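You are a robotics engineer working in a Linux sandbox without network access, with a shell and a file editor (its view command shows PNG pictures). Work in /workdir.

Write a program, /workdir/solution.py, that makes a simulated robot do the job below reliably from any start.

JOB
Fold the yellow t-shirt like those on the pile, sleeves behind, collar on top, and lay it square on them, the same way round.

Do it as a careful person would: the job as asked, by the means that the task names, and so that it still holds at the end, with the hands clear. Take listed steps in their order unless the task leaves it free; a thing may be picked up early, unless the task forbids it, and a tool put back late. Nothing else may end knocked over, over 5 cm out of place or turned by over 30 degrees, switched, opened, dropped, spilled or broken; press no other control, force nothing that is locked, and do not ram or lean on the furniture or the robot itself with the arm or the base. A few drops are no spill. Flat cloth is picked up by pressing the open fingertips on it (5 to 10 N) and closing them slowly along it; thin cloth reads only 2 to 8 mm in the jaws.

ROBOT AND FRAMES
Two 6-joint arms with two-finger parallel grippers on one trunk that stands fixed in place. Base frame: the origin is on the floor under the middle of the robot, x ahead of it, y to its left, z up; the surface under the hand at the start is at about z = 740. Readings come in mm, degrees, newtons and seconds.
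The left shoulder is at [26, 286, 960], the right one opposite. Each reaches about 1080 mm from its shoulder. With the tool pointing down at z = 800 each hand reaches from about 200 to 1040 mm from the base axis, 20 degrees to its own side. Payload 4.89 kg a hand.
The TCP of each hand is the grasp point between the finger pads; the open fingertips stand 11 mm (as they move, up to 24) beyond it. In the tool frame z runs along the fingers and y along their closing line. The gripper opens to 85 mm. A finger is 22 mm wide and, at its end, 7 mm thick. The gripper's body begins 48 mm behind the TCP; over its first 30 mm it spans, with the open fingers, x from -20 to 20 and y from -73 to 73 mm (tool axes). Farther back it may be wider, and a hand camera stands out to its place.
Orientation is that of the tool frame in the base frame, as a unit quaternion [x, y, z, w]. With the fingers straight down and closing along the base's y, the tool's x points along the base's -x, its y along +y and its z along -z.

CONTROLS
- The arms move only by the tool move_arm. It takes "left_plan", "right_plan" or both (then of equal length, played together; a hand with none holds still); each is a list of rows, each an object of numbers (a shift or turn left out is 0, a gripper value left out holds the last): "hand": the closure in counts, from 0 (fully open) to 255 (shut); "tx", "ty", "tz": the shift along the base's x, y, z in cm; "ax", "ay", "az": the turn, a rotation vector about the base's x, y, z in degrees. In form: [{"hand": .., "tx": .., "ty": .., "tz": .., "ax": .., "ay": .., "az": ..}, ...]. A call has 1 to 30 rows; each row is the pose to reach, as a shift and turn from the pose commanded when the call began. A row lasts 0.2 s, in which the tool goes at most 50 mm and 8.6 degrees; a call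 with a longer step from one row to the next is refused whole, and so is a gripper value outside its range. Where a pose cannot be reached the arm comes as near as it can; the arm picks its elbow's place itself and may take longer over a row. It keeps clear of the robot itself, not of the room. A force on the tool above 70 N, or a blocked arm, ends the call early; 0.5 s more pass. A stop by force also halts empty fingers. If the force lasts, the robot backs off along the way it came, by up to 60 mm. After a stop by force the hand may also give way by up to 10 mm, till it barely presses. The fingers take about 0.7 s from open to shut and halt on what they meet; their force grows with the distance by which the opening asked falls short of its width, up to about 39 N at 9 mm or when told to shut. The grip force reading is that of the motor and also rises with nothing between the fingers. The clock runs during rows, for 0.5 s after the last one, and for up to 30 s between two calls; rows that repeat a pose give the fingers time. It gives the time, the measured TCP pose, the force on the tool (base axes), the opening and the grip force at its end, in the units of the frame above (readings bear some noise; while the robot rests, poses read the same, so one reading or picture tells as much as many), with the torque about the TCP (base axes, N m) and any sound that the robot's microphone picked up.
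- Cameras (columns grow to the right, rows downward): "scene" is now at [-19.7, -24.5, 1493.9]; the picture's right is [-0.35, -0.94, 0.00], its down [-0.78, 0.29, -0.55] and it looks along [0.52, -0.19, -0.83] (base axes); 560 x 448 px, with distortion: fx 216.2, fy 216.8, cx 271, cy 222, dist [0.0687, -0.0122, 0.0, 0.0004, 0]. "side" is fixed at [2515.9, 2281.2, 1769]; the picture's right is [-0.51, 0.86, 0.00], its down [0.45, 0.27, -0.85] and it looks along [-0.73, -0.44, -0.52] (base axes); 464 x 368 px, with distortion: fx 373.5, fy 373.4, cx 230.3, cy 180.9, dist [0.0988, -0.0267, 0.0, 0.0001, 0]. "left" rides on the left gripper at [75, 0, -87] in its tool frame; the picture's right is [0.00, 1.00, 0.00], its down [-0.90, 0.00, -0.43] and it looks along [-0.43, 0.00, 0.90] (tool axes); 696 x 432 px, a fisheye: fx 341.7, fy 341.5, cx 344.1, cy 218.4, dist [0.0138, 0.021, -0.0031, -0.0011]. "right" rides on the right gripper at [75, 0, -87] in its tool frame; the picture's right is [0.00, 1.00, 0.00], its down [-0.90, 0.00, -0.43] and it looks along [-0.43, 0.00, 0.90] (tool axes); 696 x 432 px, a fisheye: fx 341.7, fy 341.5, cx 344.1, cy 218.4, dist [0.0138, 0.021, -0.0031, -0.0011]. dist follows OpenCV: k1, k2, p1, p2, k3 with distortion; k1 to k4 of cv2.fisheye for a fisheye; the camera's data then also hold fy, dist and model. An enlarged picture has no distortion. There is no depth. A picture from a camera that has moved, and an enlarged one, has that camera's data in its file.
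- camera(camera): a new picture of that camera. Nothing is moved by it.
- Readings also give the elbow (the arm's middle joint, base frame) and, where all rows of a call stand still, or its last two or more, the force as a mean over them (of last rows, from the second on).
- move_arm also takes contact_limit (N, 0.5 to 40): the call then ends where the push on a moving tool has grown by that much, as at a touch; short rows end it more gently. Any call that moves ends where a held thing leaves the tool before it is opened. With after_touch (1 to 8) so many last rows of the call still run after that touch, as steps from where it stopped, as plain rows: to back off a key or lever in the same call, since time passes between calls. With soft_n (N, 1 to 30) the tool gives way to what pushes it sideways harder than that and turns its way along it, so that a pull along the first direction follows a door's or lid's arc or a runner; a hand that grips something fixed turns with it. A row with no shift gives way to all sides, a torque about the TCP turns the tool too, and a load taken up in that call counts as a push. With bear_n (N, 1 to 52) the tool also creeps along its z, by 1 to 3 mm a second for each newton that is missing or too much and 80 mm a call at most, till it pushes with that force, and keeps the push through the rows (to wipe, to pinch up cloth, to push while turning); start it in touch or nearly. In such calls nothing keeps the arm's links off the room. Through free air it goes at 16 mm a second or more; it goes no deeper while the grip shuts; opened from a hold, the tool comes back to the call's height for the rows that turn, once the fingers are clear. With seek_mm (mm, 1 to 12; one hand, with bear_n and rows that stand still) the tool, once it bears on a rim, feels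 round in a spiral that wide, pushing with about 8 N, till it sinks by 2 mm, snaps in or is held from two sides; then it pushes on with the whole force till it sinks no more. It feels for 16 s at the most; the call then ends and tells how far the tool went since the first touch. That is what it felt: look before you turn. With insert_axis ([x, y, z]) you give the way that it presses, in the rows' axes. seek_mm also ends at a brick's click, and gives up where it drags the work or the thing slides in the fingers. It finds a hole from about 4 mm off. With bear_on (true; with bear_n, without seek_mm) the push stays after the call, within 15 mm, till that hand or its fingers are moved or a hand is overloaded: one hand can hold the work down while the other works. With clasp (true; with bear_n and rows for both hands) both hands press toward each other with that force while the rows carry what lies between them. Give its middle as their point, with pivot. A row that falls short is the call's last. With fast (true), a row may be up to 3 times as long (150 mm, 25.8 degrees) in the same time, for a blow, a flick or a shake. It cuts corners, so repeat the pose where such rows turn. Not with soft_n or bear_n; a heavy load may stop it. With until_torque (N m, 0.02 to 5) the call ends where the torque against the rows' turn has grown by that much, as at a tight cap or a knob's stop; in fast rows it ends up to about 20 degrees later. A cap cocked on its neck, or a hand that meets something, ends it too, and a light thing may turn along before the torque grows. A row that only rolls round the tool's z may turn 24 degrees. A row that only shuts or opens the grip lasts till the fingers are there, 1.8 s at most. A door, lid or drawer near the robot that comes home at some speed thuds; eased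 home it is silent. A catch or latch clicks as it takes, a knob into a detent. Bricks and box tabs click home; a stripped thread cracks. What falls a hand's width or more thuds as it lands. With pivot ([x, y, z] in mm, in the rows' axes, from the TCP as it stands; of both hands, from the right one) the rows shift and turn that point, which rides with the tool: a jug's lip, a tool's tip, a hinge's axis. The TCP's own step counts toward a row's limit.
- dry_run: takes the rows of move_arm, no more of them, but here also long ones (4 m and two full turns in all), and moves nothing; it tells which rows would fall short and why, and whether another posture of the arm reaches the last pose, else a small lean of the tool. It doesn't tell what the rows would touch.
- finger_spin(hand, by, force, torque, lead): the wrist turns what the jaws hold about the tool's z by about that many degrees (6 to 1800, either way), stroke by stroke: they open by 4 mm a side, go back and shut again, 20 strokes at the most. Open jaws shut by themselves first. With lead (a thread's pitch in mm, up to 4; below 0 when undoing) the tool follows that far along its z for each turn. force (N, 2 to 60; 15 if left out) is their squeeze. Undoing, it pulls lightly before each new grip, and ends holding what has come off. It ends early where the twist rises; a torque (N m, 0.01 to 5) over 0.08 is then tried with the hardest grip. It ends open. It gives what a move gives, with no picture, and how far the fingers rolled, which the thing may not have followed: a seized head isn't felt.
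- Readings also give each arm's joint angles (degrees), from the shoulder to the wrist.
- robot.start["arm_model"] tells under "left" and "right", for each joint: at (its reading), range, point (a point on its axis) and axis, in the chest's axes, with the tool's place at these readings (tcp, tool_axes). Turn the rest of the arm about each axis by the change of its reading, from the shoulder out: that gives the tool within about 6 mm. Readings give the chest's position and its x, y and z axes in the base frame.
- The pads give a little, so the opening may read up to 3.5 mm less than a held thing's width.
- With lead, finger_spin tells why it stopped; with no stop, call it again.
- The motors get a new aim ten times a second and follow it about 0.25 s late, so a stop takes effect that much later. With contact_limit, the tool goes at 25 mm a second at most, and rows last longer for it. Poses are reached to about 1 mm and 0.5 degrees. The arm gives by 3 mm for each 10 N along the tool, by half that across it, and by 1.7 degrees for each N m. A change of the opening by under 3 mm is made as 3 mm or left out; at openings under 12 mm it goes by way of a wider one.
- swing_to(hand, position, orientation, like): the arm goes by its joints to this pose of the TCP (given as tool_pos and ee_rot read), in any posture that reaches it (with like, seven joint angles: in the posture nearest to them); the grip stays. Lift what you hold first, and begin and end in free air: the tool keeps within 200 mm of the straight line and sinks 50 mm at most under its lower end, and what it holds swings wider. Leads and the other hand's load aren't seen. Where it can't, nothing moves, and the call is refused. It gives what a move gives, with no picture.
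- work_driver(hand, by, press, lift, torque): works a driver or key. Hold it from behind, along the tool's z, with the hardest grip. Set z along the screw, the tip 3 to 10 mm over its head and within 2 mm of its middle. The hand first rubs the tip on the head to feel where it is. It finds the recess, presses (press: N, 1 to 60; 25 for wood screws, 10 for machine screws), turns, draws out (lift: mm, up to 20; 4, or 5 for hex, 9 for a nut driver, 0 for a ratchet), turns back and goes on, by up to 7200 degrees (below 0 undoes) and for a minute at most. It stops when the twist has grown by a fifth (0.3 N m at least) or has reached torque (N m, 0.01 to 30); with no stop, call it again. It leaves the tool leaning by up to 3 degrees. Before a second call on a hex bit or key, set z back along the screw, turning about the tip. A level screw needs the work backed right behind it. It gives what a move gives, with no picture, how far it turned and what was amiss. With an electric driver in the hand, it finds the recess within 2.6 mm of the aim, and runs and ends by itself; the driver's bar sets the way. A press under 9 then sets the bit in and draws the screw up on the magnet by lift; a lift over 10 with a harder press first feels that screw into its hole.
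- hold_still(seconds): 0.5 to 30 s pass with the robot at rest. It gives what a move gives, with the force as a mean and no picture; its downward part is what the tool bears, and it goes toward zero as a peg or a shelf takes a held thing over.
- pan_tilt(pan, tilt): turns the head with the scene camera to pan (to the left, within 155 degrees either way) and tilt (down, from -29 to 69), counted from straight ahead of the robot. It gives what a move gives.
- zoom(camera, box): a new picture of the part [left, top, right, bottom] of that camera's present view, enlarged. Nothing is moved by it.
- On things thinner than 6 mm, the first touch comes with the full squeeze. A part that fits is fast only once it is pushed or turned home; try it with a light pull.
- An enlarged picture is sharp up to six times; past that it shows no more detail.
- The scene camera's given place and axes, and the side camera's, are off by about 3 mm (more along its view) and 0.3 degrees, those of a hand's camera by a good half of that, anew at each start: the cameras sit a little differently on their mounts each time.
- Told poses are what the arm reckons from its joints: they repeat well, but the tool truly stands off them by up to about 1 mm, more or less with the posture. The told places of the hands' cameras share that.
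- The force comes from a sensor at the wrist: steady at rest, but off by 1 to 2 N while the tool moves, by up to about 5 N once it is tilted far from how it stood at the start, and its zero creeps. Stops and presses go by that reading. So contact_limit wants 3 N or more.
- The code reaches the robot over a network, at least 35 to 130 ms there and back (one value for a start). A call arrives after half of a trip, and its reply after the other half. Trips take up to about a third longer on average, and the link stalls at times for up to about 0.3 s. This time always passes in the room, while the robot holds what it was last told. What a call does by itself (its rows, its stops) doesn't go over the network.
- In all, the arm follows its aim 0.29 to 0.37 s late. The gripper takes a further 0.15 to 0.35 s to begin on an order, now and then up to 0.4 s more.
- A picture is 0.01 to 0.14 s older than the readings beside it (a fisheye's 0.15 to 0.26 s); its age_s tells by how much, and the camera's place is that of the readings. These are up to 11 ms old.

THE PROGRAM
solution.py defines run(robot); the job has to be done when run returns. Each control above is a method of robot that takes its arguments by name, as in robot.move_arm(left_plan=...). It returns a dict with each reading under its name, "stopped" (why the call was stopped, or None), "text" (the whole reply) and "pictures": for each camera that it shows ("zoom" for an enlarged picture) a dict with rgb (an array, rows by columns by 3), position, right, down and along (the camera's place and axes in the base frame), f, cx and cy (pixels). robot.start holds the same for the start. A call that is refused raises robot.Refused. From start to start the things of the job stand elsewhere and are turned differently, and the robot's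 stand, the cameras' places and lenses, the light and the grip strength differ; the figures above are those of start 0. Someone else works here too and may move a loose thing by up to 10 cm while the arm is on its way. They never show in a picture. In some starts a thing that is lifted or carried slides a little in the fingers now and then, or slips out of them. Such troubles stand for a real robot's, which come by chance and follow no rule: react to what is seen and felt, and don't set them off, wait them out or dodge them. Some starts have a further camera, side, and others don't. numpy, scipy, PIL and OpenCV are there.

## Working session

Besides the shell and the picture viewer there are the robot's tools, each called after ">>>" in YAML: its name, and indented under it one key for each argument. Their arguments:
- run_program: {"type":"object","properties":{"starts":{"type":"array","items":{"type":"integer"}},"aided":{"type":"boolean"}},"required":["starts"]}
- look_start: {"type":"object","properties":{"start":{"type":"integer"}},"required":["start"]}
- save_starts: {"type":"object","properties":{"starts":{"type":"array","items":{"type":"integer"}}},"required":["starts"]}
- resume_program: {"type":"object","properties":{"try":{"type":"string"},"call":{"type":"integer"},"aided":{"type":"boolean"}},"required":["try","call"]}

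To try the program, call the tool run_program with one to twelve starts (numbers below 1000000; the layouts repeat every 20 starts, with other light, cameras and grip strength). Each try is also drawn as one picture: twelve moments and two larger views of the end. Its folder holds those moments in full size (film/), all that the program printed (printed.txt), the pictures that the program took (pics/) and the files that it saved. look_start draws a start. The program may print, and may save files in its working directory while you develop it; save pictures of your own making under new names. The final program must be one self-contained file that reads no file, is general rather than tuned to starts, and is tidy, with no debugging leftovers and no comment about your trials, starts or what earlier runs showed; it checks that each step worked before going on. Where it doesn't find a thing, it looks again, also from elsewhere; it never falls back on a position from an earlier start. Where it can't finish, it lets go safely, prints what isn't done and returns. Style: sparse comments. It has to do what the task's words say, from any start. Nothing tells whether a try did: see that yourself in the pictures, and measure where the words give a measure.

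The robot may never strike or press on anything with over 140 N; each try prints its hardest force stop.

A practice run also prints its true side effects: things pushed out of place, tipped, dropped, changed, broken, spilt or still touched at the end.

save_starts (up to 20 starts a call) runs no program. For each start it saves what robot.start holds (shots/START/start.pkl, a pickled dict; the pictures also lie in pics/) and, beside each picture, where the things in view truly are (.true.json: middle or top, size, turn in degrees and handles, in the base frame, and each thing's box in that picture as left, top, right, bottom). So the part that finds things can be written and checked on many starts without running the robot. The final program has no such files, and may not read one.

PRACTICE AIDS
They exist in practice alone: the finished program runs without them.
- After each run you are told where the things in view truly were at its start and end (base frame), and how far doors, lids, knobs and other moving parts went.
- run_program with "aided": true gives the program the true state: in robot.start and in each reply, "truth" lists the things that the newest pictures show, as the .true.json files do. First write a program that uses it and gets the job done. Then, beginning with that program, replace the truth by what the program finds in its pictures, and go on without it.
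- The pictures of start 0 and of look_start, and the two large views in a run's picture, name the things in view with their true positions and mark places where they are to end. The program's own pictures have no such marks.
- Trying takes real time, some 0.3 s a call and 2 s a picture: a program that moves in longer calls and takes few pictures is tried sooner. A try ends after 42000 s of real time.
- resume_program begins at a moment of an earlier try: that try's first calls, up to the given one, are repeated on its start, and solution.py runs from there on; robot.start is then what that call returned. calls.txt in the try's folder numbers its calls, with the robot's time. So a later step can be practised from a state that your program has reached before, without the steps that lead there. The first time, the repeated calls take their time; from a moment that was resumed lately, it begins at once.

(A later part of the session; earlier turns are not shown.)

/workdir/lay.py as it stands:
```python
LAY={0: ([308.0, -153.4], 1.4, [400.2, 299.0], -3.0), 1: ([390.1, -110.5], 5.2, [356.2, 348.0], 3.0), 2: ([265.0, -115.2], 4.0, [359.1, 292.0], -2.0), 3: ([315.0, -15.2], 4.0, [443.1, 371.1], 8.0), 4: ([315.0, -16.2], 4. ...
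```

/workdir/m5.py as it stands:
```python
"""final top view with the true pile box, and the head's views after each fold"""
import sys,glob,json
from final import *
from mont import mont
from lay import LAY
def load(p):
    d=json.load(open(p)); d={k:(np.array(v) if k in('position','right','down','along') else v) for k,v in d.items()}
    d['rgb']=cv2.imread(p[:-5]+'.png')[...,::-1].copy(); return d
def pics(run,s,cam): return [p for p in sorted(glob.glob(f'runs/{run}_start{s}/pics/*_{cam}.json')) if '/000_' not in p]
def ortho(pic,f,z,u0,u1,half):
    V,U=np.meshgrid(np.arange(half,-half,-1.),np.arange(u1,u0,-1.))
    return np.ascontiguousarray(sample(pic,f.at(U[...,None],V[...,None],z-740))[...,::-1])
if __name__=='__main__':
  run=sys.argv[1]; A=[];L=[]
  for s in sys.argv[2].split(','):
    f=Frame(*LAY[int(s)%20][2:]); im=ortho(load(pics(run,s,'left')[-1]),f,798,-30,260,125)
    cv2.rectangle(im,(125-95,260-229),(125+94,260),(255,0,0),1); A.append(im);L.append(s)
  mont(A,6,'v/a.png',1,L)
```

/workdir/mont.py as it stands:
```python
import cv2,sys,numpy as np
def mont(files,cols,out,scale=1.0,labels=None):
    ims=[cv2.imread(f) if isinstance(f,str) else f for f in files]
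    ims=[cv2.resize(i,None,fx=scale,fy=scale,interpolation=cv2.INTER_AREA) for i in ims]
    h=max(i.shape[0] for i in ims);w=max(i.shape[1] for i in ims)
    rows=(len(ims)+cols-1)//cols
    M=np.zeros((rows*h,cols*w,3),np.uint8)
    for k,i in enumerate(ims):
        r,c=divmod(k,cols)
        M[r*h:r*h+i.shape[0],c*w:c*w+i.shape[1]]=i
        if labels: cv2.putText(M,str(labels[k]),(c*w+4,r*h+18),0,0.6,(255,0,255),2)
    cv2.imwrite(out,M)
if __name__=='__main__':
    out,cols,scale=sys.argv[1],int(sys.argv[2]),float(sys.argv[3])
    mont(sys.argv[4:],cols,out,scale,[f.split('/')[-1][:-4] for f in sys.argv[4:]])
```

>>> run_program:
  starts: [800,801,802,803,804,805,806,807,808,809,810,811]

```text
start 800: the program ran to its end; ended at 183 s after 162 calls; force stops 0; side effects: none; picture: runs/081_start800/film.png
truly, at the start (base frame, mm): yellow t-shirt middle [528.0, -148.0, 742.0], its own corners (two of the hem, then the upper outer ends) [[755.0, 24.0, 742.0], [763.0, -309.0, 742.0], [420.0, -403.0, 743.0], [407.0, 101.0, 743.0]], the middle of its top edge [325.0, -153.0, 742.0], 100% lying open; jam jar middle [543.0, -509.0, 773.0], turned -90.0 degrees; washing basket middle [790.0, 265.0, 777.0], turned -88.0 degrees; folded t-shirt middle [514.0, 293.0, 771.0], turned -93.0 degrees; jam jar middle [543.0, -595.0, 773.0], turned -90.0 degrees; folded t-shirt middle [524.0, 293.0, 750.0], turned -95.0 degrees; jam jar middle [464.0, -552.0, 773.0], turned -90.0 degrees; jam jar middle [543.0, -681.0, 773.0], turned -90.0 degrees; jar clip middle [388.0, -514.0, 760.0], turned -84.0 degrees; jam jar middle [464.0, -638.0, 773.0], turned -90.0 degrees; jar clip middle [388.0, -610.0, 760.0], turned -94.0 degrees
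truly, at the end (base frame, mm): yellow t-shirt middle [502.0, 294.0, 793.0], its own corners (two of the hem, then the upper outer ends) [[587.0, 312.0, 785.0], [596.0, 256.0, 786.0], [548.0, 347.0, 791.0], [543.0, 258.0, 795.0]], the middle of its top edge [621.0, 288.0, 783.0], 27% lying open; folded t-shirt middle [514.0, 293.0, 771.0], turned -93.0 degrees; folded t-shirt middle [524.0, 293.0, 750.0], turned -95.0 degrees; jam jar middle [543.0, -509.0, 773.0], turned -90.0 degrees; washing basket middle [790.0, 265.0, 777.0], turned -88.0 degrees; jam jar middle [464.0, -552.0, 773.0], turned -90.0 degrees; jam jar middle [543.0, -595.0, 773.0], turned -90.0 degrees; jar clip middle [388.0, -514.0, 760.0], turned -84.0 degrees; jam jar middle [464.0, -638.0, 773.0], turned -90.0 degrees; jam jar middle [543.0, -681.0, 773.0], turned -90.0 degrees; jar clip middle [388.0, -610.0, 760.0], turned -94.0 degrees; jar clip middle [309.0, -562.0, 760.0], turned -97.0 degrees
The shirt measures 235 x 177 mm, the pile 217 x 176 mm; edges within 9 mm, turned by 2 degrees.

start 801: the program ran to its end; ended at 187 s after 162 calls; force stops 0; side effects: none; picture: runs/081_start801/film.png
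truly, at the start (base frame, mm): yellow t-shirt middle [609.0, -91.0, 742.0], its own corners (two of the hem, then the upper outer ends) [[825.0, 96.0, 742.0], [854.0, -236.0, 742.0], [517.0, -352.0, 743.0], [472.0, 151.0, 743.0]], the middle of its top edge [407.0, -109.0, 742.0], 100% lying open; jam jar middle [643.0, -459.0, 773.0], turned -90.0 degrees; jam jar middle [564.0, -502.0, 773.0], turned -90.0 degrees; jam jar middle [643.0, -545.0, 773.0], turned -90.0 degrees; jar clip middle [488.0, -464.0, 760.0], turned -84.0 degrees; jam jar middle [564.0, -588.0, 773.0], turned -90.0 degrees; jar clip middle [488.0, -560.0, 760.0], turned -94.0 degrees; folded t-shirt middle [470.0, 354.0, 771.0], turned -87.0 degrees; jam jar middle [643.0, -631.0, 773.0], turned -90.0 degrees; jar clip middle [409.0, -512.0, 760.0], turned -97.0 degrees; folded t-shirt middle [481.0, 359.0, 750.0], turned -90.0 degrees; jar clip middle [488.0, -656.0, 760.0], turned -81.0 degrees; jar clip middle [409.0, -608.0, 760.0], turned -87.0 degrees
truly, at the end (base frame, mm): yellow t-shirt middle [469.0, 361.0, 794.0], its own corners (two of the hem, then the upper outer ends) [[567.0, 401.0, 790.0], [560.0, 316.0, 783.0], [507.0, 419.0, 791.0], [533.0, 323.0, 801.0]], the middle of its top edge [583.0, 368.0, 782.0], 27% lying open; folded t-shirt middle [470.0, 354.0, 771.0], turned -87.0 degrees; jam jar middle [643.0, -459.0, 773.0], turned -90.0 degrees; folded t-shirt middle [481.0, 359.0, 750.0], turned -90.0 degrees; jam jar middle [564.0, -502.0, 773.0], turned -90.0 degrees; jar clip middle [488.0, -464.0, 760.0], turned -84.0 degrees; jam jar middle [643.0, -545.0, 773.0], turned -90.0 degrees; jam jar middle [564.0, -588.0, 773.0], turned -90.0 degrees; jar clip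 middle [488.0, -560.0, 760.0], turned -94.0 degrees; jar clip middle [409.0, -512.0, 760.0], turned -97.0 degrees; washing basket middle [890.0, 315.0, 777.0], turned -88.0 degrees; jam jar middle [643.0, -631.0, 773.0], turned -90.0 degrees; jar clip middle [409.0, -608.0, 760.0], turned -87.0 degrees; jar clip middle [488.0, -656.0, 760.0], turned -81.0 degrees
The shirt measures 227 x 179 mm, the pile 218 x 177 mm; edges within 14 mm, turned by 3 degrees.

start 802: the program ran to its end; ended at 184 s after 160 calls; force stops 0; side effects: none; picture: runs/081_start802/film.png
truly, at the start (base frame, mm): yellow t-shirt middle [484.0, -100.0, 742.0], its own corners (two of the hem, then the upper outer ends) [[703.0, 82.0, 742.0], [727.0, -250.0, 742.0], [387.0, -360.0, 743.0], [352.0, 143.0, 743.0]], the middle of its top edge [282.0, -114.0, 742.0], 100% lying open; jam jar middle [543.0, -509.0, 773.0], turned -90.0 degrees; jam jar middle [543.0, -595.0, 773.0], turned -90.0 degrees; jam jar middle [464.0, -552.0, 773.0], turned -90.0 degrees; jam jar middle [543.0, -681.0, 773.0], turned -90.0 degrees; jam jar middle [464.0, -638.0, 773.0], turned -90.0 degrees; folded t-shirt middle [473.0, 288.0, 771.0], turned -92.0 degrees; jar clip middle [388.0, -514.0, 760.0], turned -84.0 degrees; folded t-shirt middle [483.0, 289.0, 750.0], turned -95.0 degrees; jar clip middle [388.0, -610.0, 760.0], turned -94.0 degrees; jar clip middle [388.0, -706.0, 760.0], turned -81.0 degrees; jar clip middle [309.0, -562.0, 760.0], turned -97.0 degrees; washing basket middle [790.0, 265.0, 777.0], turned -88.0 degrees; jar clip middle [309.0, -658.0, 760.0], turned -87.0 degrees; leaflet middle [719.0, -880.0, 873.0], turned -90.0 degrees
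truly, at the end (base frame, mm): yellow t-shirt middle [469.0, 297.0, 794.0], its own corners (two of the hem, then the upper outer ends) [[560.0, 328.0, 786.0], [551.0, 263.0, 786.0], [522.0, 350.0, 803.0], [499.0, 242.0, 793.0]], the middle of its top edge [587.0, 298.0, 783.0], 27% lying open; folded t-shirt middle [473.0, 288.0, 771.0], turned -92.0 degrees; folded t-shirt middle [483.0, 289.0, 750.0], turned -95.0 degrees; jam jar middle [543.0, -509.0, 773.0], turned -90.0 degrees; washing basket middle [790.0, 265.0, 777.0], turned -88.0 degrees; jam jar middle [464.0, -552.0, 773.0], turned -90.0 degrees; jam jar middle [543.0, -595.0, 773.0], turned -90.0 degrees; jar clip middle [388.0, -514.0, 760.0], turned -84.0 degrees; jam jar middle [464.0, -638.0, 773.0], turned -90.0 degrees; jam jar middle [543.0, -681.0, 773.0], turned -90.0 degrees; jar clip middle [388.0, -610.0, 760.0], turned -94.0 degrees; jar clip middle [309.0, -562.0, 760.0], turned -97.0 degrees
The shirt measures 230 x 178 mm, the pile 218 x 177 mm; edges within 14 mm, turned by 1 degrees.

start 803: the simulator could not run this start; take another

start 804: the program ran to its end; ended at 197 s after 161 calls; force stops 0; side effects: none; picture: runs/081_start804/film.png
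truly, at the start (base frame, mm): yellow t-shirt middle [534.0, 0.0, 742.0], its own corners (two of the hem, then the upper outer ends) [[753.0, 182.0, 742.0], [777.0, -150.0, 742.0], [437.0, -260.0, 743.0], [402.0, 243.0, 743.0]], the middle of its top edge [332.0, -14.0, 742.0], 100% lying open; jam jar middle [593.0, -409.0, 773.0], turned -90.0 degrees; folded t-shirt middle [528.0, 377.0, 771.0], turned -82.0 degrees; jam jar middle [593.0, -495.0, 773.0], turned -90.0 degrees; folded t-shirt middle [540.0, 387.0, 750.0], turned -85.0 degrees; jam jar middle [514.0, -452.0, 773.0], turned -90.0 degrees; jam jar middle [514.0, -538.0, 773.0], turned -90.0 degrees; jam jar middle [593.0, -581.0, 773.0], turned -90.0 degrees; jar clip middle [438.0, -414.0, 760.0], turned -84.0 degrees; washing basket middle [840.0, 365.0, 777.0], turned -88.0 degrees; jar clip middle [438.0, -510.0, 760.0], turned -94.0 degrees; jar clip middle [359.0, -462.0, 760.0], turned -97.0 degrees; jar clip middle [438.0, -606.0, 760.0], turned -81.0 degrees; jar clip middle [359.0, -558.0, 760.0], turned -87.0 degrees
truly, at the end (base frame, mm): yellow t-shirt middle [518.0, 379.0, 794.0], its own corners (two of the hem, then the upper outer ends) [[605.0, 427.0, 786.0], [616.0, 376.0, 793.0], [564.0, 439.0, 803.0], [570.0, 328.0, 791.0]], the middle of its top edge [634.0, 401.0, 783.0], 27% lying open; jam jar middle [593.0, -409.0, 773.0], turned -90.0 degrees; folded t-shirt middle [528.0, 377.0, 771.0], turned -82.0 degrees; folded t-shirt middle [540.0, 387.0, 750.0], turned -85.0 degrees; jam jar middle [514.0, -452.0, 773.0], turned -90.0 degrees; jam jar middle [593.0, -495.0, 773.0], turned -90.0 degrees; jar clip middle [438.0, -414.0, 760.0], turned -84.0 degrees; jam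 jar middle [514.0, -538.0, 773.0], turned -90.0 degrees; jam jar middle [593.0, -581.0, 773.0], turned -90.0 degrees; jar clip middle [438.0, -510.0, 760.0], turned -94.0 degrees; washing basket middle [840.0, 365.0, 777.0], turned -88.0 degrees; jar clip middle [359.0, -462.0, 760.0], turned -97.0 degrees; jar clip middle [438.0, -606.0, 760.0], turned -81.0 degrees; jar clip middle [359.0, -558.0, 760.0], turned -87.0 degrees
The shirt measures 229 x 176 mm, the pile 218 x 177 mm; edges within 9 mm, turned by -0 degrees.

start 805: the simulator could not run this start; take another

start 806: the program ran to its end; ended at 197 s after 157 calls; force stops 0; side effects: none; picture: runs/081_start806/film.png
truly, at the start (base frame, mm): yellow t-shirt middle [487.0, 15.0, 742.0], its own corners (two of the hem, then the upper outer ends) [[707.0, 196.0, 742.0], [729.0, -137.0, 742.0], [389.0, -245.0, 743.0], [356.0, 259.0, 743.0]], the middle of its top edge [285.0, 2.0, 742.0], 100% lying open; washing basket middle [790.0, 415.0, 777.0], turned -88.0 degrees; jam jar middle [543.0, -359.0, 773.0], turned -90.0 degrees; folded t-shirt middle [484.0, 438.0, 771.0], turned -94.0 degrees; folded t-shirt middle [494.0, 437.0, 750.0], turned -97.0 degrees; jam jar middle [464.0, -402.0, 773.0], turned -90.0 degrees; jar clip middle [388.0, -364.0, 760.0], turned -84.0 degrees; jam jar middle [543.0, -445.0, 773.0], turned -90.0 degrees; jam jar middle [464.0, -488.0, 773.0], turned -90.0 degrees; jar clip middle [388.0, -460.0, 760.0], turned -94.0 degrees; jar clip middle [309.0, -412.0, 760.0], turned -97.0 degrees
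truly, at the end (base frame, mm): yellow t-shirt middle [473.0, 440.0, 793.0], its own corners (two of the hem, then the upper outer ends) [[571.0, 453.0, 792.0], [570.0, 391.0, 786.0], [521.0, 494.0, 795.0], [507.0, 377.0, 791.0]], the middle of its top edge [589.0, 441.0, 784.0], 27% lying open; jam jar middle [543.0, -359.0, 773.0], turned -90.0 degrees; jam jar middle [543.0, -445.0, 773.0], turned -90.0 degrees; jam jar middle [464.0, -402.0, 773.0], turned -90.0 degrees; folded t-shirt middle [484.0, 438.0, 771.0], turned -94.0 degrees; folded t-shirt middle [494.0, 437.0, 750.0], turned -97.0 degrees; jam jar middle [464.0, -488.0, 773.0], turned -90.0 degrees; jam jar middle [543.0, -531.0, 773.0], turned -90.0 degrees; washing basket middle [790.0, 415.0, 777.0], turned -88.0 degrees; jar clip middle [388.0, -364.0, 760.0], turned -84.0 degrees; jar clip middle [388.0, -460.0, 760.0], turned -94.0 degrees; jar clip middle [309.0, -412.0, 760.0], turned -97.0 degrees; jar clip middle [388.0, -556.0, 760.0], turned -81.0 degrees; jar clip middle [309.0, -508.0, 760.0], turned -87.0 degrees
The shirt measures 229 x 176 mm, the pile 219 x 178 mm; edges within 7 mm, turned by 1 degrees.

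start 807: the simulator could not run this start; take another

start 808: the program ran to its end; ended at 189 s after 158 calls; force stops 0; side effects: none; picture: runs/081_start808/film.png
truly, at the start (base frame, mm): yellow t-shirt middle [534.0, -50.0, 742.0], its own corners (two of the hem, then the upper outer ends) [[753.0, 132.0, 742.0], [777.0, -200.0, 742.0], [437.0, -310.0, 743.0], [402.0, 193.0, 743.0]], the middle of its top edge [332.0, -64.0, 742.0], 100% lying open; folded t-shirt middle [572.0, 310.0, 771.0], turned -88.0 degrees; jam jar middle [593.0, -459.0, 773.0], turned -90.0 degrees; folded t-shirt middle [582.0, 314.0, 750.0], turned -91.0 degrees; jam jar middle [514.0, -502.0, 773.0], turned -90.0 degrees; jar clip middle [438.0, -464.0, 760.0], turned -84.0 degrees; jam jar middle [593.0, -545.0, 773.0], turned -90.0 degrees; jam jar middle [514.0, -588.0, 773.0], turned -90.0 degrees; jar clip middle [438.0, -560.0, 760.0], turned -94.0 degrees; jar clip middle [359.0, -512.0, 760.0], turned -97.0 degrees; jam jar middle [593.0, -631.0, 773.0], turned -90.0 degrees; washing basket middle [840.0, 315.0, 777.0], turned -88.0 degrees
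truly, at the end (base frame, mm): yellow t-shirt middle [561.0, 314.0, 793.0], its own corners (two of the hem, then the upper outer ends) [[650.0, 351.0, 788.0], [644.0, 306.0, 792.0], [626.0, 362.0, 797.0], [604.0, 262.0, 791.0]], the middle of its top edge [675.0, 336.0, 783.0], 27% lying open; folded t-shirt middle [572.0, 310.0, 771.0], turned -88.0 degrees; folded t-shirt middle [582.0, 314.0, 750.0], turned -91.0 degrees; jam jar middle [593.0, -459.0, 773.0], turned -90.0 degrees; jam jar middle [514.0, -502.0, 773.0], turned -90.0 degrees; jam jar middle [593.0, -545.0, 773.0], turned -90.0 degrees; jar clip middle [438.0, -464.0, 760.0], turned -84.0 degrees; washing basket middle [840.0, 315.0, 777.0], turned -88.0 degrees; jam jar middle [514.0, -588.0, 773.0], turned -90.0 degrees; jar clip middle [438.0, -560.0, 760.0], turned -94.0 degrees; jam jar middle [593.0, -631.0, 773.0], turned -90.0 degrees; jar clip middle [359.0, -512.0, 760.0], turned -97.0 degrees; jar clip middle [438.0, -656.0, 760.0], turned -81.0 degrees; jar clip middle [359.0, -608.0, 760.0], turned -87.0 degrees
The shirt measures 231 x 181 mm, the pile 219 x 177 mm; edges within 15 mm, turned by 3 degrees.

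start 809: the program ran to its end; ended at 204 s after 157 calls; force stops 0; side effects: none; picture: runs/081_start809/film.png
truly, at the start (base frame, mm): yellow t-shirt middle [634.0, 0.0, 742.0], its own corners (two of the hem, then the upper outer ends) [[853.0, 182.0, 742.0], [877.0, -150.0, 742.0], [537.0, -260.0, 743.0], [502.0, 243.0, 743.0]], the middle of its top edge [432.0, -15.0, 742.0], 100% lying open; folded t-shirt middle [623.0, 394.0, 771.0], turned -88.0 degrees; folded t-shirt middle [634.0, 399.0, 750.0], turned -90.0 degrees; jar clip middle [538.0, -414.0, 760.0], turned -84.0 degrees; jam jar middle [614.0, -452.0, 773.0], turned -90.0 degrees; jam jar middle [693.0, -409.0, 773.0], turned -90.0 degrees; jar clip middle [459.0, -462.0, 760.0], turned -97.0 degrees; washing basket middle [940.0, 365.0, 777.0], turned -88.0 degrees; jar clip middle [538.0, -510.0, 760.0], turned -94.0 degrees; jam jar middle [693.0, -495.0, 773.0], turned -90.0 degrees; jam jar middle [614.0, -538.0, 773.0], turned -90.0 degrees; jar clip middle [459.0, -558.0, 760.0], turned -87.0 degrees
truly, at the end (base frame, mm): yellow t-shirt middle [608.0, 393.0, 793.0], its own corners (two of the hem, then the upper outer ends) [[705.0, 424.0, 790.0], [712.0, 348.0, 783.0], [663.0, 447.0, 796.0], [647.0, 330.0, 795.0]], the middle of its top edge [721.0, 403.0, 783.0], 26% lying open; folded t-shirt middle [623.0, 394.0, 771.0], turned -88.0 degrees; jam jar middle [693.0, -409.0, 773.0], turned -90.0 degrees; jam jar middle [614.0, -452.0, 773.0], turned -90.0 degrees; jar clip middle [538.0, -414.0, 760.0], turned -84.0 degrees; folded t-shirt middle [634.0, 399.0, 750.0], turned -90.0 degrees; jam jar middle [693.0, -495.0, 773.0], turned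 -90.0 degrees; jar clip middle [538.0, -510.0, 760.0], turned -94.0 degrees; jar clip middle [459.0, -462.0, 760.0], turned -97.0 degrees; jam jar middle [614.0, -538.0, 773.0], turned -90.0 degrees; jam jar middle [693.0, -581.0, 773.0], turned -90.0 degrees; jar clip middle [459.0, -558.0, 760.0], turned -87.0 degrees; jar clip middle [538.0, -606.0, 760.0], turned -81.0 degrees; washing basket middle [940.0, 365.0, 777.0], turned -88.0 degrees
The shirt measures 225 x 174 mm, the pile 218 x 177 mm; edges within 8 mm, turned by -1 degrees.

start 810: the simulator could not run this start; take another

start 811: the program ran to its end; ended at 198 s after 169 calls; force stops 0; side effects: none; picture: runs/081_start811/film.png
truly, at the start (base frame, mm): yellow t-shirt middle [555.0, -61.0, 742.0], its own corners (two of the hem, then the upper outer ends) [[754.0, 143.0, 742.0], [812.0, -185.0, 742.0], [486.0, -329.0, 743.0], [398.0, 167.0, 743.0]], the middle of its top edge [355.0, -96.0, 742.0], 100% lying open; folded t-shirt middle [465.0, 363.0, 771.0], turned -84.0 degrees; folded t-shirt middle [477.0, 372.0, 750.0], turned -86.0 degrees; washing basket middle [840.0, 365.0, 777.0], turned -88.0 degrees; jam jar middle [593.0, -409.0, 773.0], turned -90.0 degrees; jam jar middle [514.0, -452.0, 773.0], turned -90.0 degrees; jar clip middle [438.0, -414.0, 760.0], turned -84.0 degrees; jam jar middle [593.0, -495.0, 773.0], turned -90.0 degrees
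truly, at the end (base frame, mm): yellow t-shirt middle [449.0, 368.0, 793.0], its own corners (two of the hem, then the upper outer ends) [[537.0, 407.0, 788.0], [548.0, 343.0, 786.0], [488.0, 425.0, 791.0], [506.0, 319.0, 797.0]], the middle of its top edge [565.0, 392.0, 783.0], 27% lying open; jam jar middle [593.0, -409.0, 773.0], turned -90.0 degrees; folded t-shirt middle [465.0, 363.0, 771.0], turned -84.0 degrees; jam jar middle [514.0, -452.0, 773.0], turned -90.0 degrees; jam jar middle [593.0, -495.0, 773.0], turned -90.0 degrees; folded t-shirt middle [477.0, 372.0, 750.0], turned -86.0 degrees; jar clip middle [438.0, -414.0, 760.0], turned -84.0 degrees; jam jar middle [514.0, -538.0, 773.0], turned -90.0 degrees; jam jar middle [593.0, -581.0, 773.0], turned -90.0 degrees; jar clip middle [438.0, -510.0, 760.0], turned -94.0 degrees; washing basket middle [840.0, 365.0, 777.0], turned -88.0 degrees; jar clip middle [359.0, -462.0, 760.0], turned -97.0 degrees; jar clip middle [438.0, -606.0, 760.0], turned -81.0 degrees; jar clip middle [359.0, -558.0, 760.0], turned -87.0 degrees
The shirt measures 232 x 175 mm, the pile 219 x 177 mm; edges within 12 mm, turned by 1 degrees.
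```

```bash
cd /workdir; ls -d runs/081_*; for s in 803 805 807 810; do ls runs/081_start$s 2>&1 | head; done; python3 m5.py 081 800,801,802,804,806,808,809,811; df -h . | tail -1; free -g | head -2; cat w5.py; cat m14.py
```

```text
runs/081_start800
runs/081_start801
runs/081_start802
runs/081_start803
runs/081_start804
runs/081_start805
runs/081_start806
runs/081_start807
runs/081_start808
runs/081_start809
runs/081_start810
runs/081_start811
pics
printed.txt
solution.py
pics
printed.txt
solution.py
pics
printed.txt
solution.py
pics
printed.txt
solution.py
/dev/vda        252G  8.6G   73G  11% /
               total        used        free      shared  buff/cache   available
Mem:               3           0           3           0           0           3
"""packet on the table, hanging view and result: python3 w5.py RUN:a,b ..."""
from m5 import *
rows=[]
for run,ss in [a.split(':') for a in sys.argv[1:]]:
  for s in ss.split(','):
    ok=[]
    for z in map(load,pics(run,s,'zoom')):
        if np.hypot(*z['position'][:2])>300: continue
        try: o=Plan(z,746,*FIELD).outline('yellow'); ok.append((z,o,cv2.contourArea(o.astype('f4')),np.ptp(o,axis=0)))
        except Unclear: pass
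    z,o,_,_=[x for x in ok if x[3][0]<300 and x[2]>30000][-1]
    pk=Packet(o,180+LAY[int(s)%20][1]); g=pk.frame.moved(pk.length,0,180)
    a=ortho(z,g,752,-25,265,125)
    sc=load(pics(run,s,'scene')[-1]); c,r=project(sc,g.at(200,0,170)); c,r=int(c),int(r)
    b=cv2.resize(np.ascontiguousarray(sc['rgb'][r-58:r+58,c-50:c+50,::-1]),(250,290),interpolation=cv2.INTER_CUBIC)
    e=ortho(load(pics(run,s,'left')[-1]),Frame(*LAY[int(s)%20][2:]),798,-30,260,125)
    col=np.vstack([a,b,e]); cv2.putText(col,s,(4,18),0,0.6,(255,0,255),2); rows.append(col)
cv2.imwrite('v/b.png',np.hstack(rows))
"""how far the lower layer shows beside the top one, by the dark line between them"""
from m5 import *
def shown(pic,f,draw=False):
    im=ortho(pic,f,797,-30,260,150); m=coloured(im[...,::-1],'yellow').astype('u1')
    m=cv2.morphologyEx(m,cv2.MORPH_OPEN,np.ones((3,3))); m=cv2.morphologyEx(m,cv2.MORPH_CLOSE,np.ones((5,5)))
    c=max(cv2.findContours(m,0,1)[0],key=cv2.contourArea); m=cv2.fillPoly(np.zeros_like(m),[c],1)>0
    g=cv2.GaussianBlur(im[...,1].astype('f4'),(0,0),0.8,sigmaY=3); res=[]; pts=[]
    top=260-np.nonzero(m.any(1))[0].min()
    for sg in (1,-1):
        d={}
        for u in range(100,top-22):
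            row=g[260-u][::sg]; on=np.nonzero(m[260-u][::sg])[0]
            if len(on)<130: continue
            e=on[0]; best=(0,0)
            for k in range(e+4,e+34):
                dep=min(row[max(e+1,k-7):k].max(),row[k+1:k+7].max())/row[k]-1
                if dep>best[0]: best=(dep,k-e)
            d[u]=best[1]+1 if best[0]>0.045 else 0
            if d[u]: pts.append((e+d[u] if sg>0 else 299-e-d[u],260-u))
        v=np.array(list(d.values())); w=np.lib.stride_tricks.sliding_window_view(v,17)
        us=np.array(list(d))[8:-8]; med=np.median(w,1); run=np.array([np.mean(v[max(0,i-25):i+17]>0) for i in range(len(med))])
        res.append(int(np.max(med*(run>0.7))))
    if draw:
        for x,y in pts[::3]: im[y,x]=(255,0,0)
        return res,im[:,25:-25]
    return res
if __name__=='__main__':
    A=[];L=[]
    for run in sys.argv[1:]:
        for d in sorted(glob.glob(f'runs/{run}_start*')):
            s=d.split('start')[1]; r,im=shown(load(pics(run,s,'left')[-1]),Frame(*LAY[int(s)%20][2:]),True)
            A.append(im);L.append(f'{s} {r[0]}|{r[1]}')
    print(*L,sep=', '); mont(A,8,'v/a.png',0.9,L)
```

View /workdir/v/a.png

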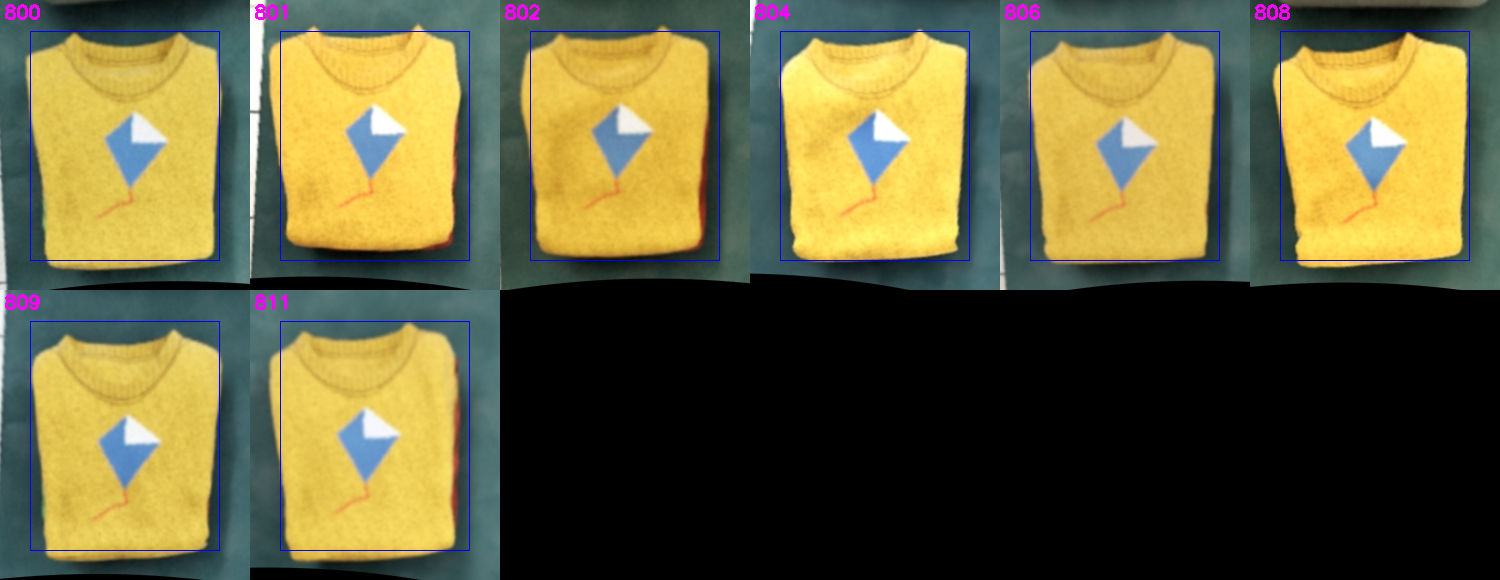

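```bash
cd /workdir && for s in 803 805 807 810; do echo "== $s"; ls -l --time-style=full-iso runs/081_start$s runs/081_start$s/pics | awk '{print $5,$7,$9}' | grep -v json | head -50; cat runs/081_start$s/printed.txt; done; echo; ls runs/081_start800/pics | grep -v json | tr '\n' ' '; for s in 800 801 802 804 806 808 809 811; do ls -l --time-style=full-iso runs/081_start$s/solution.py runs/081_start$s/film.png | awk '{print $7,$9}'; done
```

```text
== 803
  
  
4096 02:44:07.064447095 pics
0 02:19:26.595440142 printed.txt
40597 02:19:26.240850300 solution.py
  
  
  
453407 00:00:00.000000000 000_left.png
453278 00:00:00.000000000 000_right.png
448792 00:00:00.000000000 000_scene.png
293904 00:00:00.000000000 000_side.png
454437 00:00:00.000000000 004_scene.png
419712 00:00:00.000000000 005_zoom.png
459250 00:00:00.000000000 008_left.png
450975 00:00:00.000000000 009_scene.png
454632 00:00:00.000000000 011_scene.png
390122 00:00:00.000000000 012_zoom.png
456453 00:00:00.000000000 015_left.png
457673 00:00:00.000000000 019_left.png
454903 00:00:00.000000000 021_scene.png
419544 00:00:00.000000000 022_zoom.png
450795 00:00:00.000000000 027_scene.png
416141 00:00:00.000000000 029_right.png
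436871 00:00:00.000000000 030_left.png
453322 00:00:00.000000000 042_scene.png
418332 00:00:00.000000000 043_zoom.png
453032 00:00:00.000000000 049_scene.png
418548 00:00:00.000000000 050_zoom.png
452195 00:00:00.000000000 053_scene.png
429638 00:00:00.000000000 055_left.png
444515 00:00:00.000000000 056_right.png
452028 00:00:00.000000000 068_scene.png
403802 00:00:00.000000000 069_zoom.png
451556 00:00:00.000000000 070_scene.png
403840 00:00:00.000000000 071_zoom.png
451209 00:00:00.000000000 074_scene.png
428314 00:00:00.000000000 076_left.png
428455 00:00:00.000000000 077_right.png
== 805
  
  
4096 02:43:49.734786667 pics
0 02:19:26.133017348 printed.txt
40597 02:19:25.780975434 solution.py
  
  
  
397328 00:00:00.000000000 000_left.png
397557 00:00:00.000000000 000_right.png
389235 00:00:00.000000000 000_scene.png
284430 00:00:00.000000000 000_side.png
383385 00:00:00.000000000 004_scene.png
345688 00:00:00.000000000 005_zoom.png
417503 00:00:00.000000000 008_left.png
383172 00:00:00.000000000 009_scene.png
383177 00:00:00.000000000 011_scene.png
296463 00:00:00.000000000 012_zoom.png
404923 00:00:00.000000000 015_left.png
403390 00:00:00.000000000 019_left.png
383371 00:00:00.000000000 021_scene.png
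345488 00:00:00.000000000 022_zoom.png
385438 00:00:00.000000000 027_scene.png
319869 00:00:00.000000000 029_right.png
386704 00:00:00.000000000 030_left.png
382508 00:00:00.000000000 042_scene.png
345028 00:00:00.000000000 043_zoom.png
382531 00:00:00.000000000 044_scene.png
344990 00:00:00.000000000 045_zoom.png
386731 00:00:00.000000000 048_scene.png
373972 00:00:00.000000000 050_left.png
356268 00:00:00.000000000 051_right.png
381078 00:00:00.000000000 063_scene.png
324051 00:00:00.000000000 064_zoom.png
381483 00:00:00.000000000 070_scene.png
323221 00:00:00.000000000 071_zoom.png
386246 00:00:00.000000000 074_scene.png
368680 00:00:00.000000000 076_left.png
336583 00:00:00.000000000 077_right.png
== 807
  
  
4096 02:31:53.137399652 pics
0 02:20:07.351535463 printed.txt
40597 02:20:07.052894806 solution.py
  
  
  
436767 00:00:00.000000000 000_left.png
403429 00:00:00.000000000 000_right.png
374720 00:00:00.000000000 000_scene.png
278690 00:00:00.000000000 000_side.png
373937 00:00:00.000000000 004_scene.png
333130 00:00:00.000000000 005_zoom.png
452197 00:00:00.000000000 008_left.png
368607 00:00:00.000000000 009_scene.png
373705 00:00:00.000000000 011_scene.png
292774 00:00:00.000000000 012_zoom.png
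440945 00:00:00.000000000 015_left.png
446312 00:00:00.000000000 019_left.png
374053 00:00:00.000000000 021_scene.png
333463 00:00:00.000000000 022_zoom.png
371682 00:00:00.000000000 027_scene.png
359144 00:00:00.000000000 029_right.png
419687 00:00:00.000000000 030_left.png
372952 00:00:00.000000000 042_scene.png
337663 00:00:00.000000000 043_zoom.png
372249 00:00:00.000000000 049_scene.png
335482 00:00:00.000000000 050_zoom.png
374030 00:00:00.000000000 053_scene.png
407377 00:00:00.000000000 055_left.png
386689 00:00:00.000000000 056_right.png
== 810
  
  
4096 02:32:48.853593366 pics
0 02:19:26.909292598 printed.txt
40597 02:19:26.587607834 solution.py
  
  
  
381439 00:00:00.000000000 000_left.png
479568 00:00:00.000000000 000_right.png
363018 00:00:00.000000000 000_scene.png
268008 00:00:00.000000000 000_side.png
356650 00:00:00.000000000 004_scene.png
318655 00:00:00.000000000 005_zoom.png
483087 00:00:00.000000000 008_right.png
360748 00:00:00.000000000 009_scene.png
356367 00:00:00.000000000 011_scene.png
274577 00:00:00.000000000 012_zoom.png
388999 00:00:00.000000000 015_left.png
393135 00:00:00.000000000 019_left.png
356275 00:00:00.000000000 021_scene.png
318850 00:00:00.000000000 022_zoom.png
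356731 00:00:00.000000000 031_scene.png
345873 00:00:00.000000000 033_left.png
464040 00:00:00.000000000 034_right.png
355274 00:00:00.000000000 048_scene.png
314764 00:00:00.000000000 049_zoom.png
355480 00:00:00.000000000 050_scene.png
315039 00:00:00.000000000 051_zoom.png
359930 00:00:00.000000000 054_scene.png
450681 00:00:00.000000000 056_right.png
366483 00:00:00.000000000 057_left.png

000_left.png 000_right.png 000_scene.png 000_side.png 004_scene.png 005_zoom.png 008_right.png 009_scene.png 011_scene.png 012_zoom.png 015_left.png 019_left.png 021_scene.png 022_zoom.png 029_scene.png 031_left.png 032_right.png 046_scene.png 047_zoom.png 048_scene.png 049_zoom.png 052_scene.png 054_right.png 055_left.png 067_scene.png 068_zoom.png 069_scene.png 070_zoom.png 073_scene.png 075_left.png 076_right.png 091_scene.png 092_zoom.png 093_scene.png 094_zoom.png 097_left.png 101_left.png 103_scene.png 104_zoom.png 107_scene.png 109_left.png 110_right.png 117_scene.png 135_left.png 181_left.png 00:00:00.000000000 runs/081_start800/film.png
02:20:09.834332174 runs/081_start800/solution.py
00:00:00.000000000 runs/081_start801/film.png
02:20:08.171412987 runs/081_start801/solution.py
00:00:00.000000000 runs/081_start802/film.png
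02:19:26.425826338 runs/081_start802/solution.py
00:00:00.000000000 runs/081_start804/film.png
02:20:10.899964976 runs/081_start804/solution.py
00:00:00.000000000 runs/081_start806/film.png
02:19:28.430549541 runs/081_start806/solution.py
00:00:00.000000000 runs/081_start808/film.png
02:20:09.057290705 runs/081_start808/solution.py
00:00:00.000000000 runs/081_start809/film.png
02:20:09.233521552 runs/081_start809/solution.py
00:00:00.000000000 runs/081_start811/film.png
02:19:24.970206386 runs/081_start811/solution.py
```

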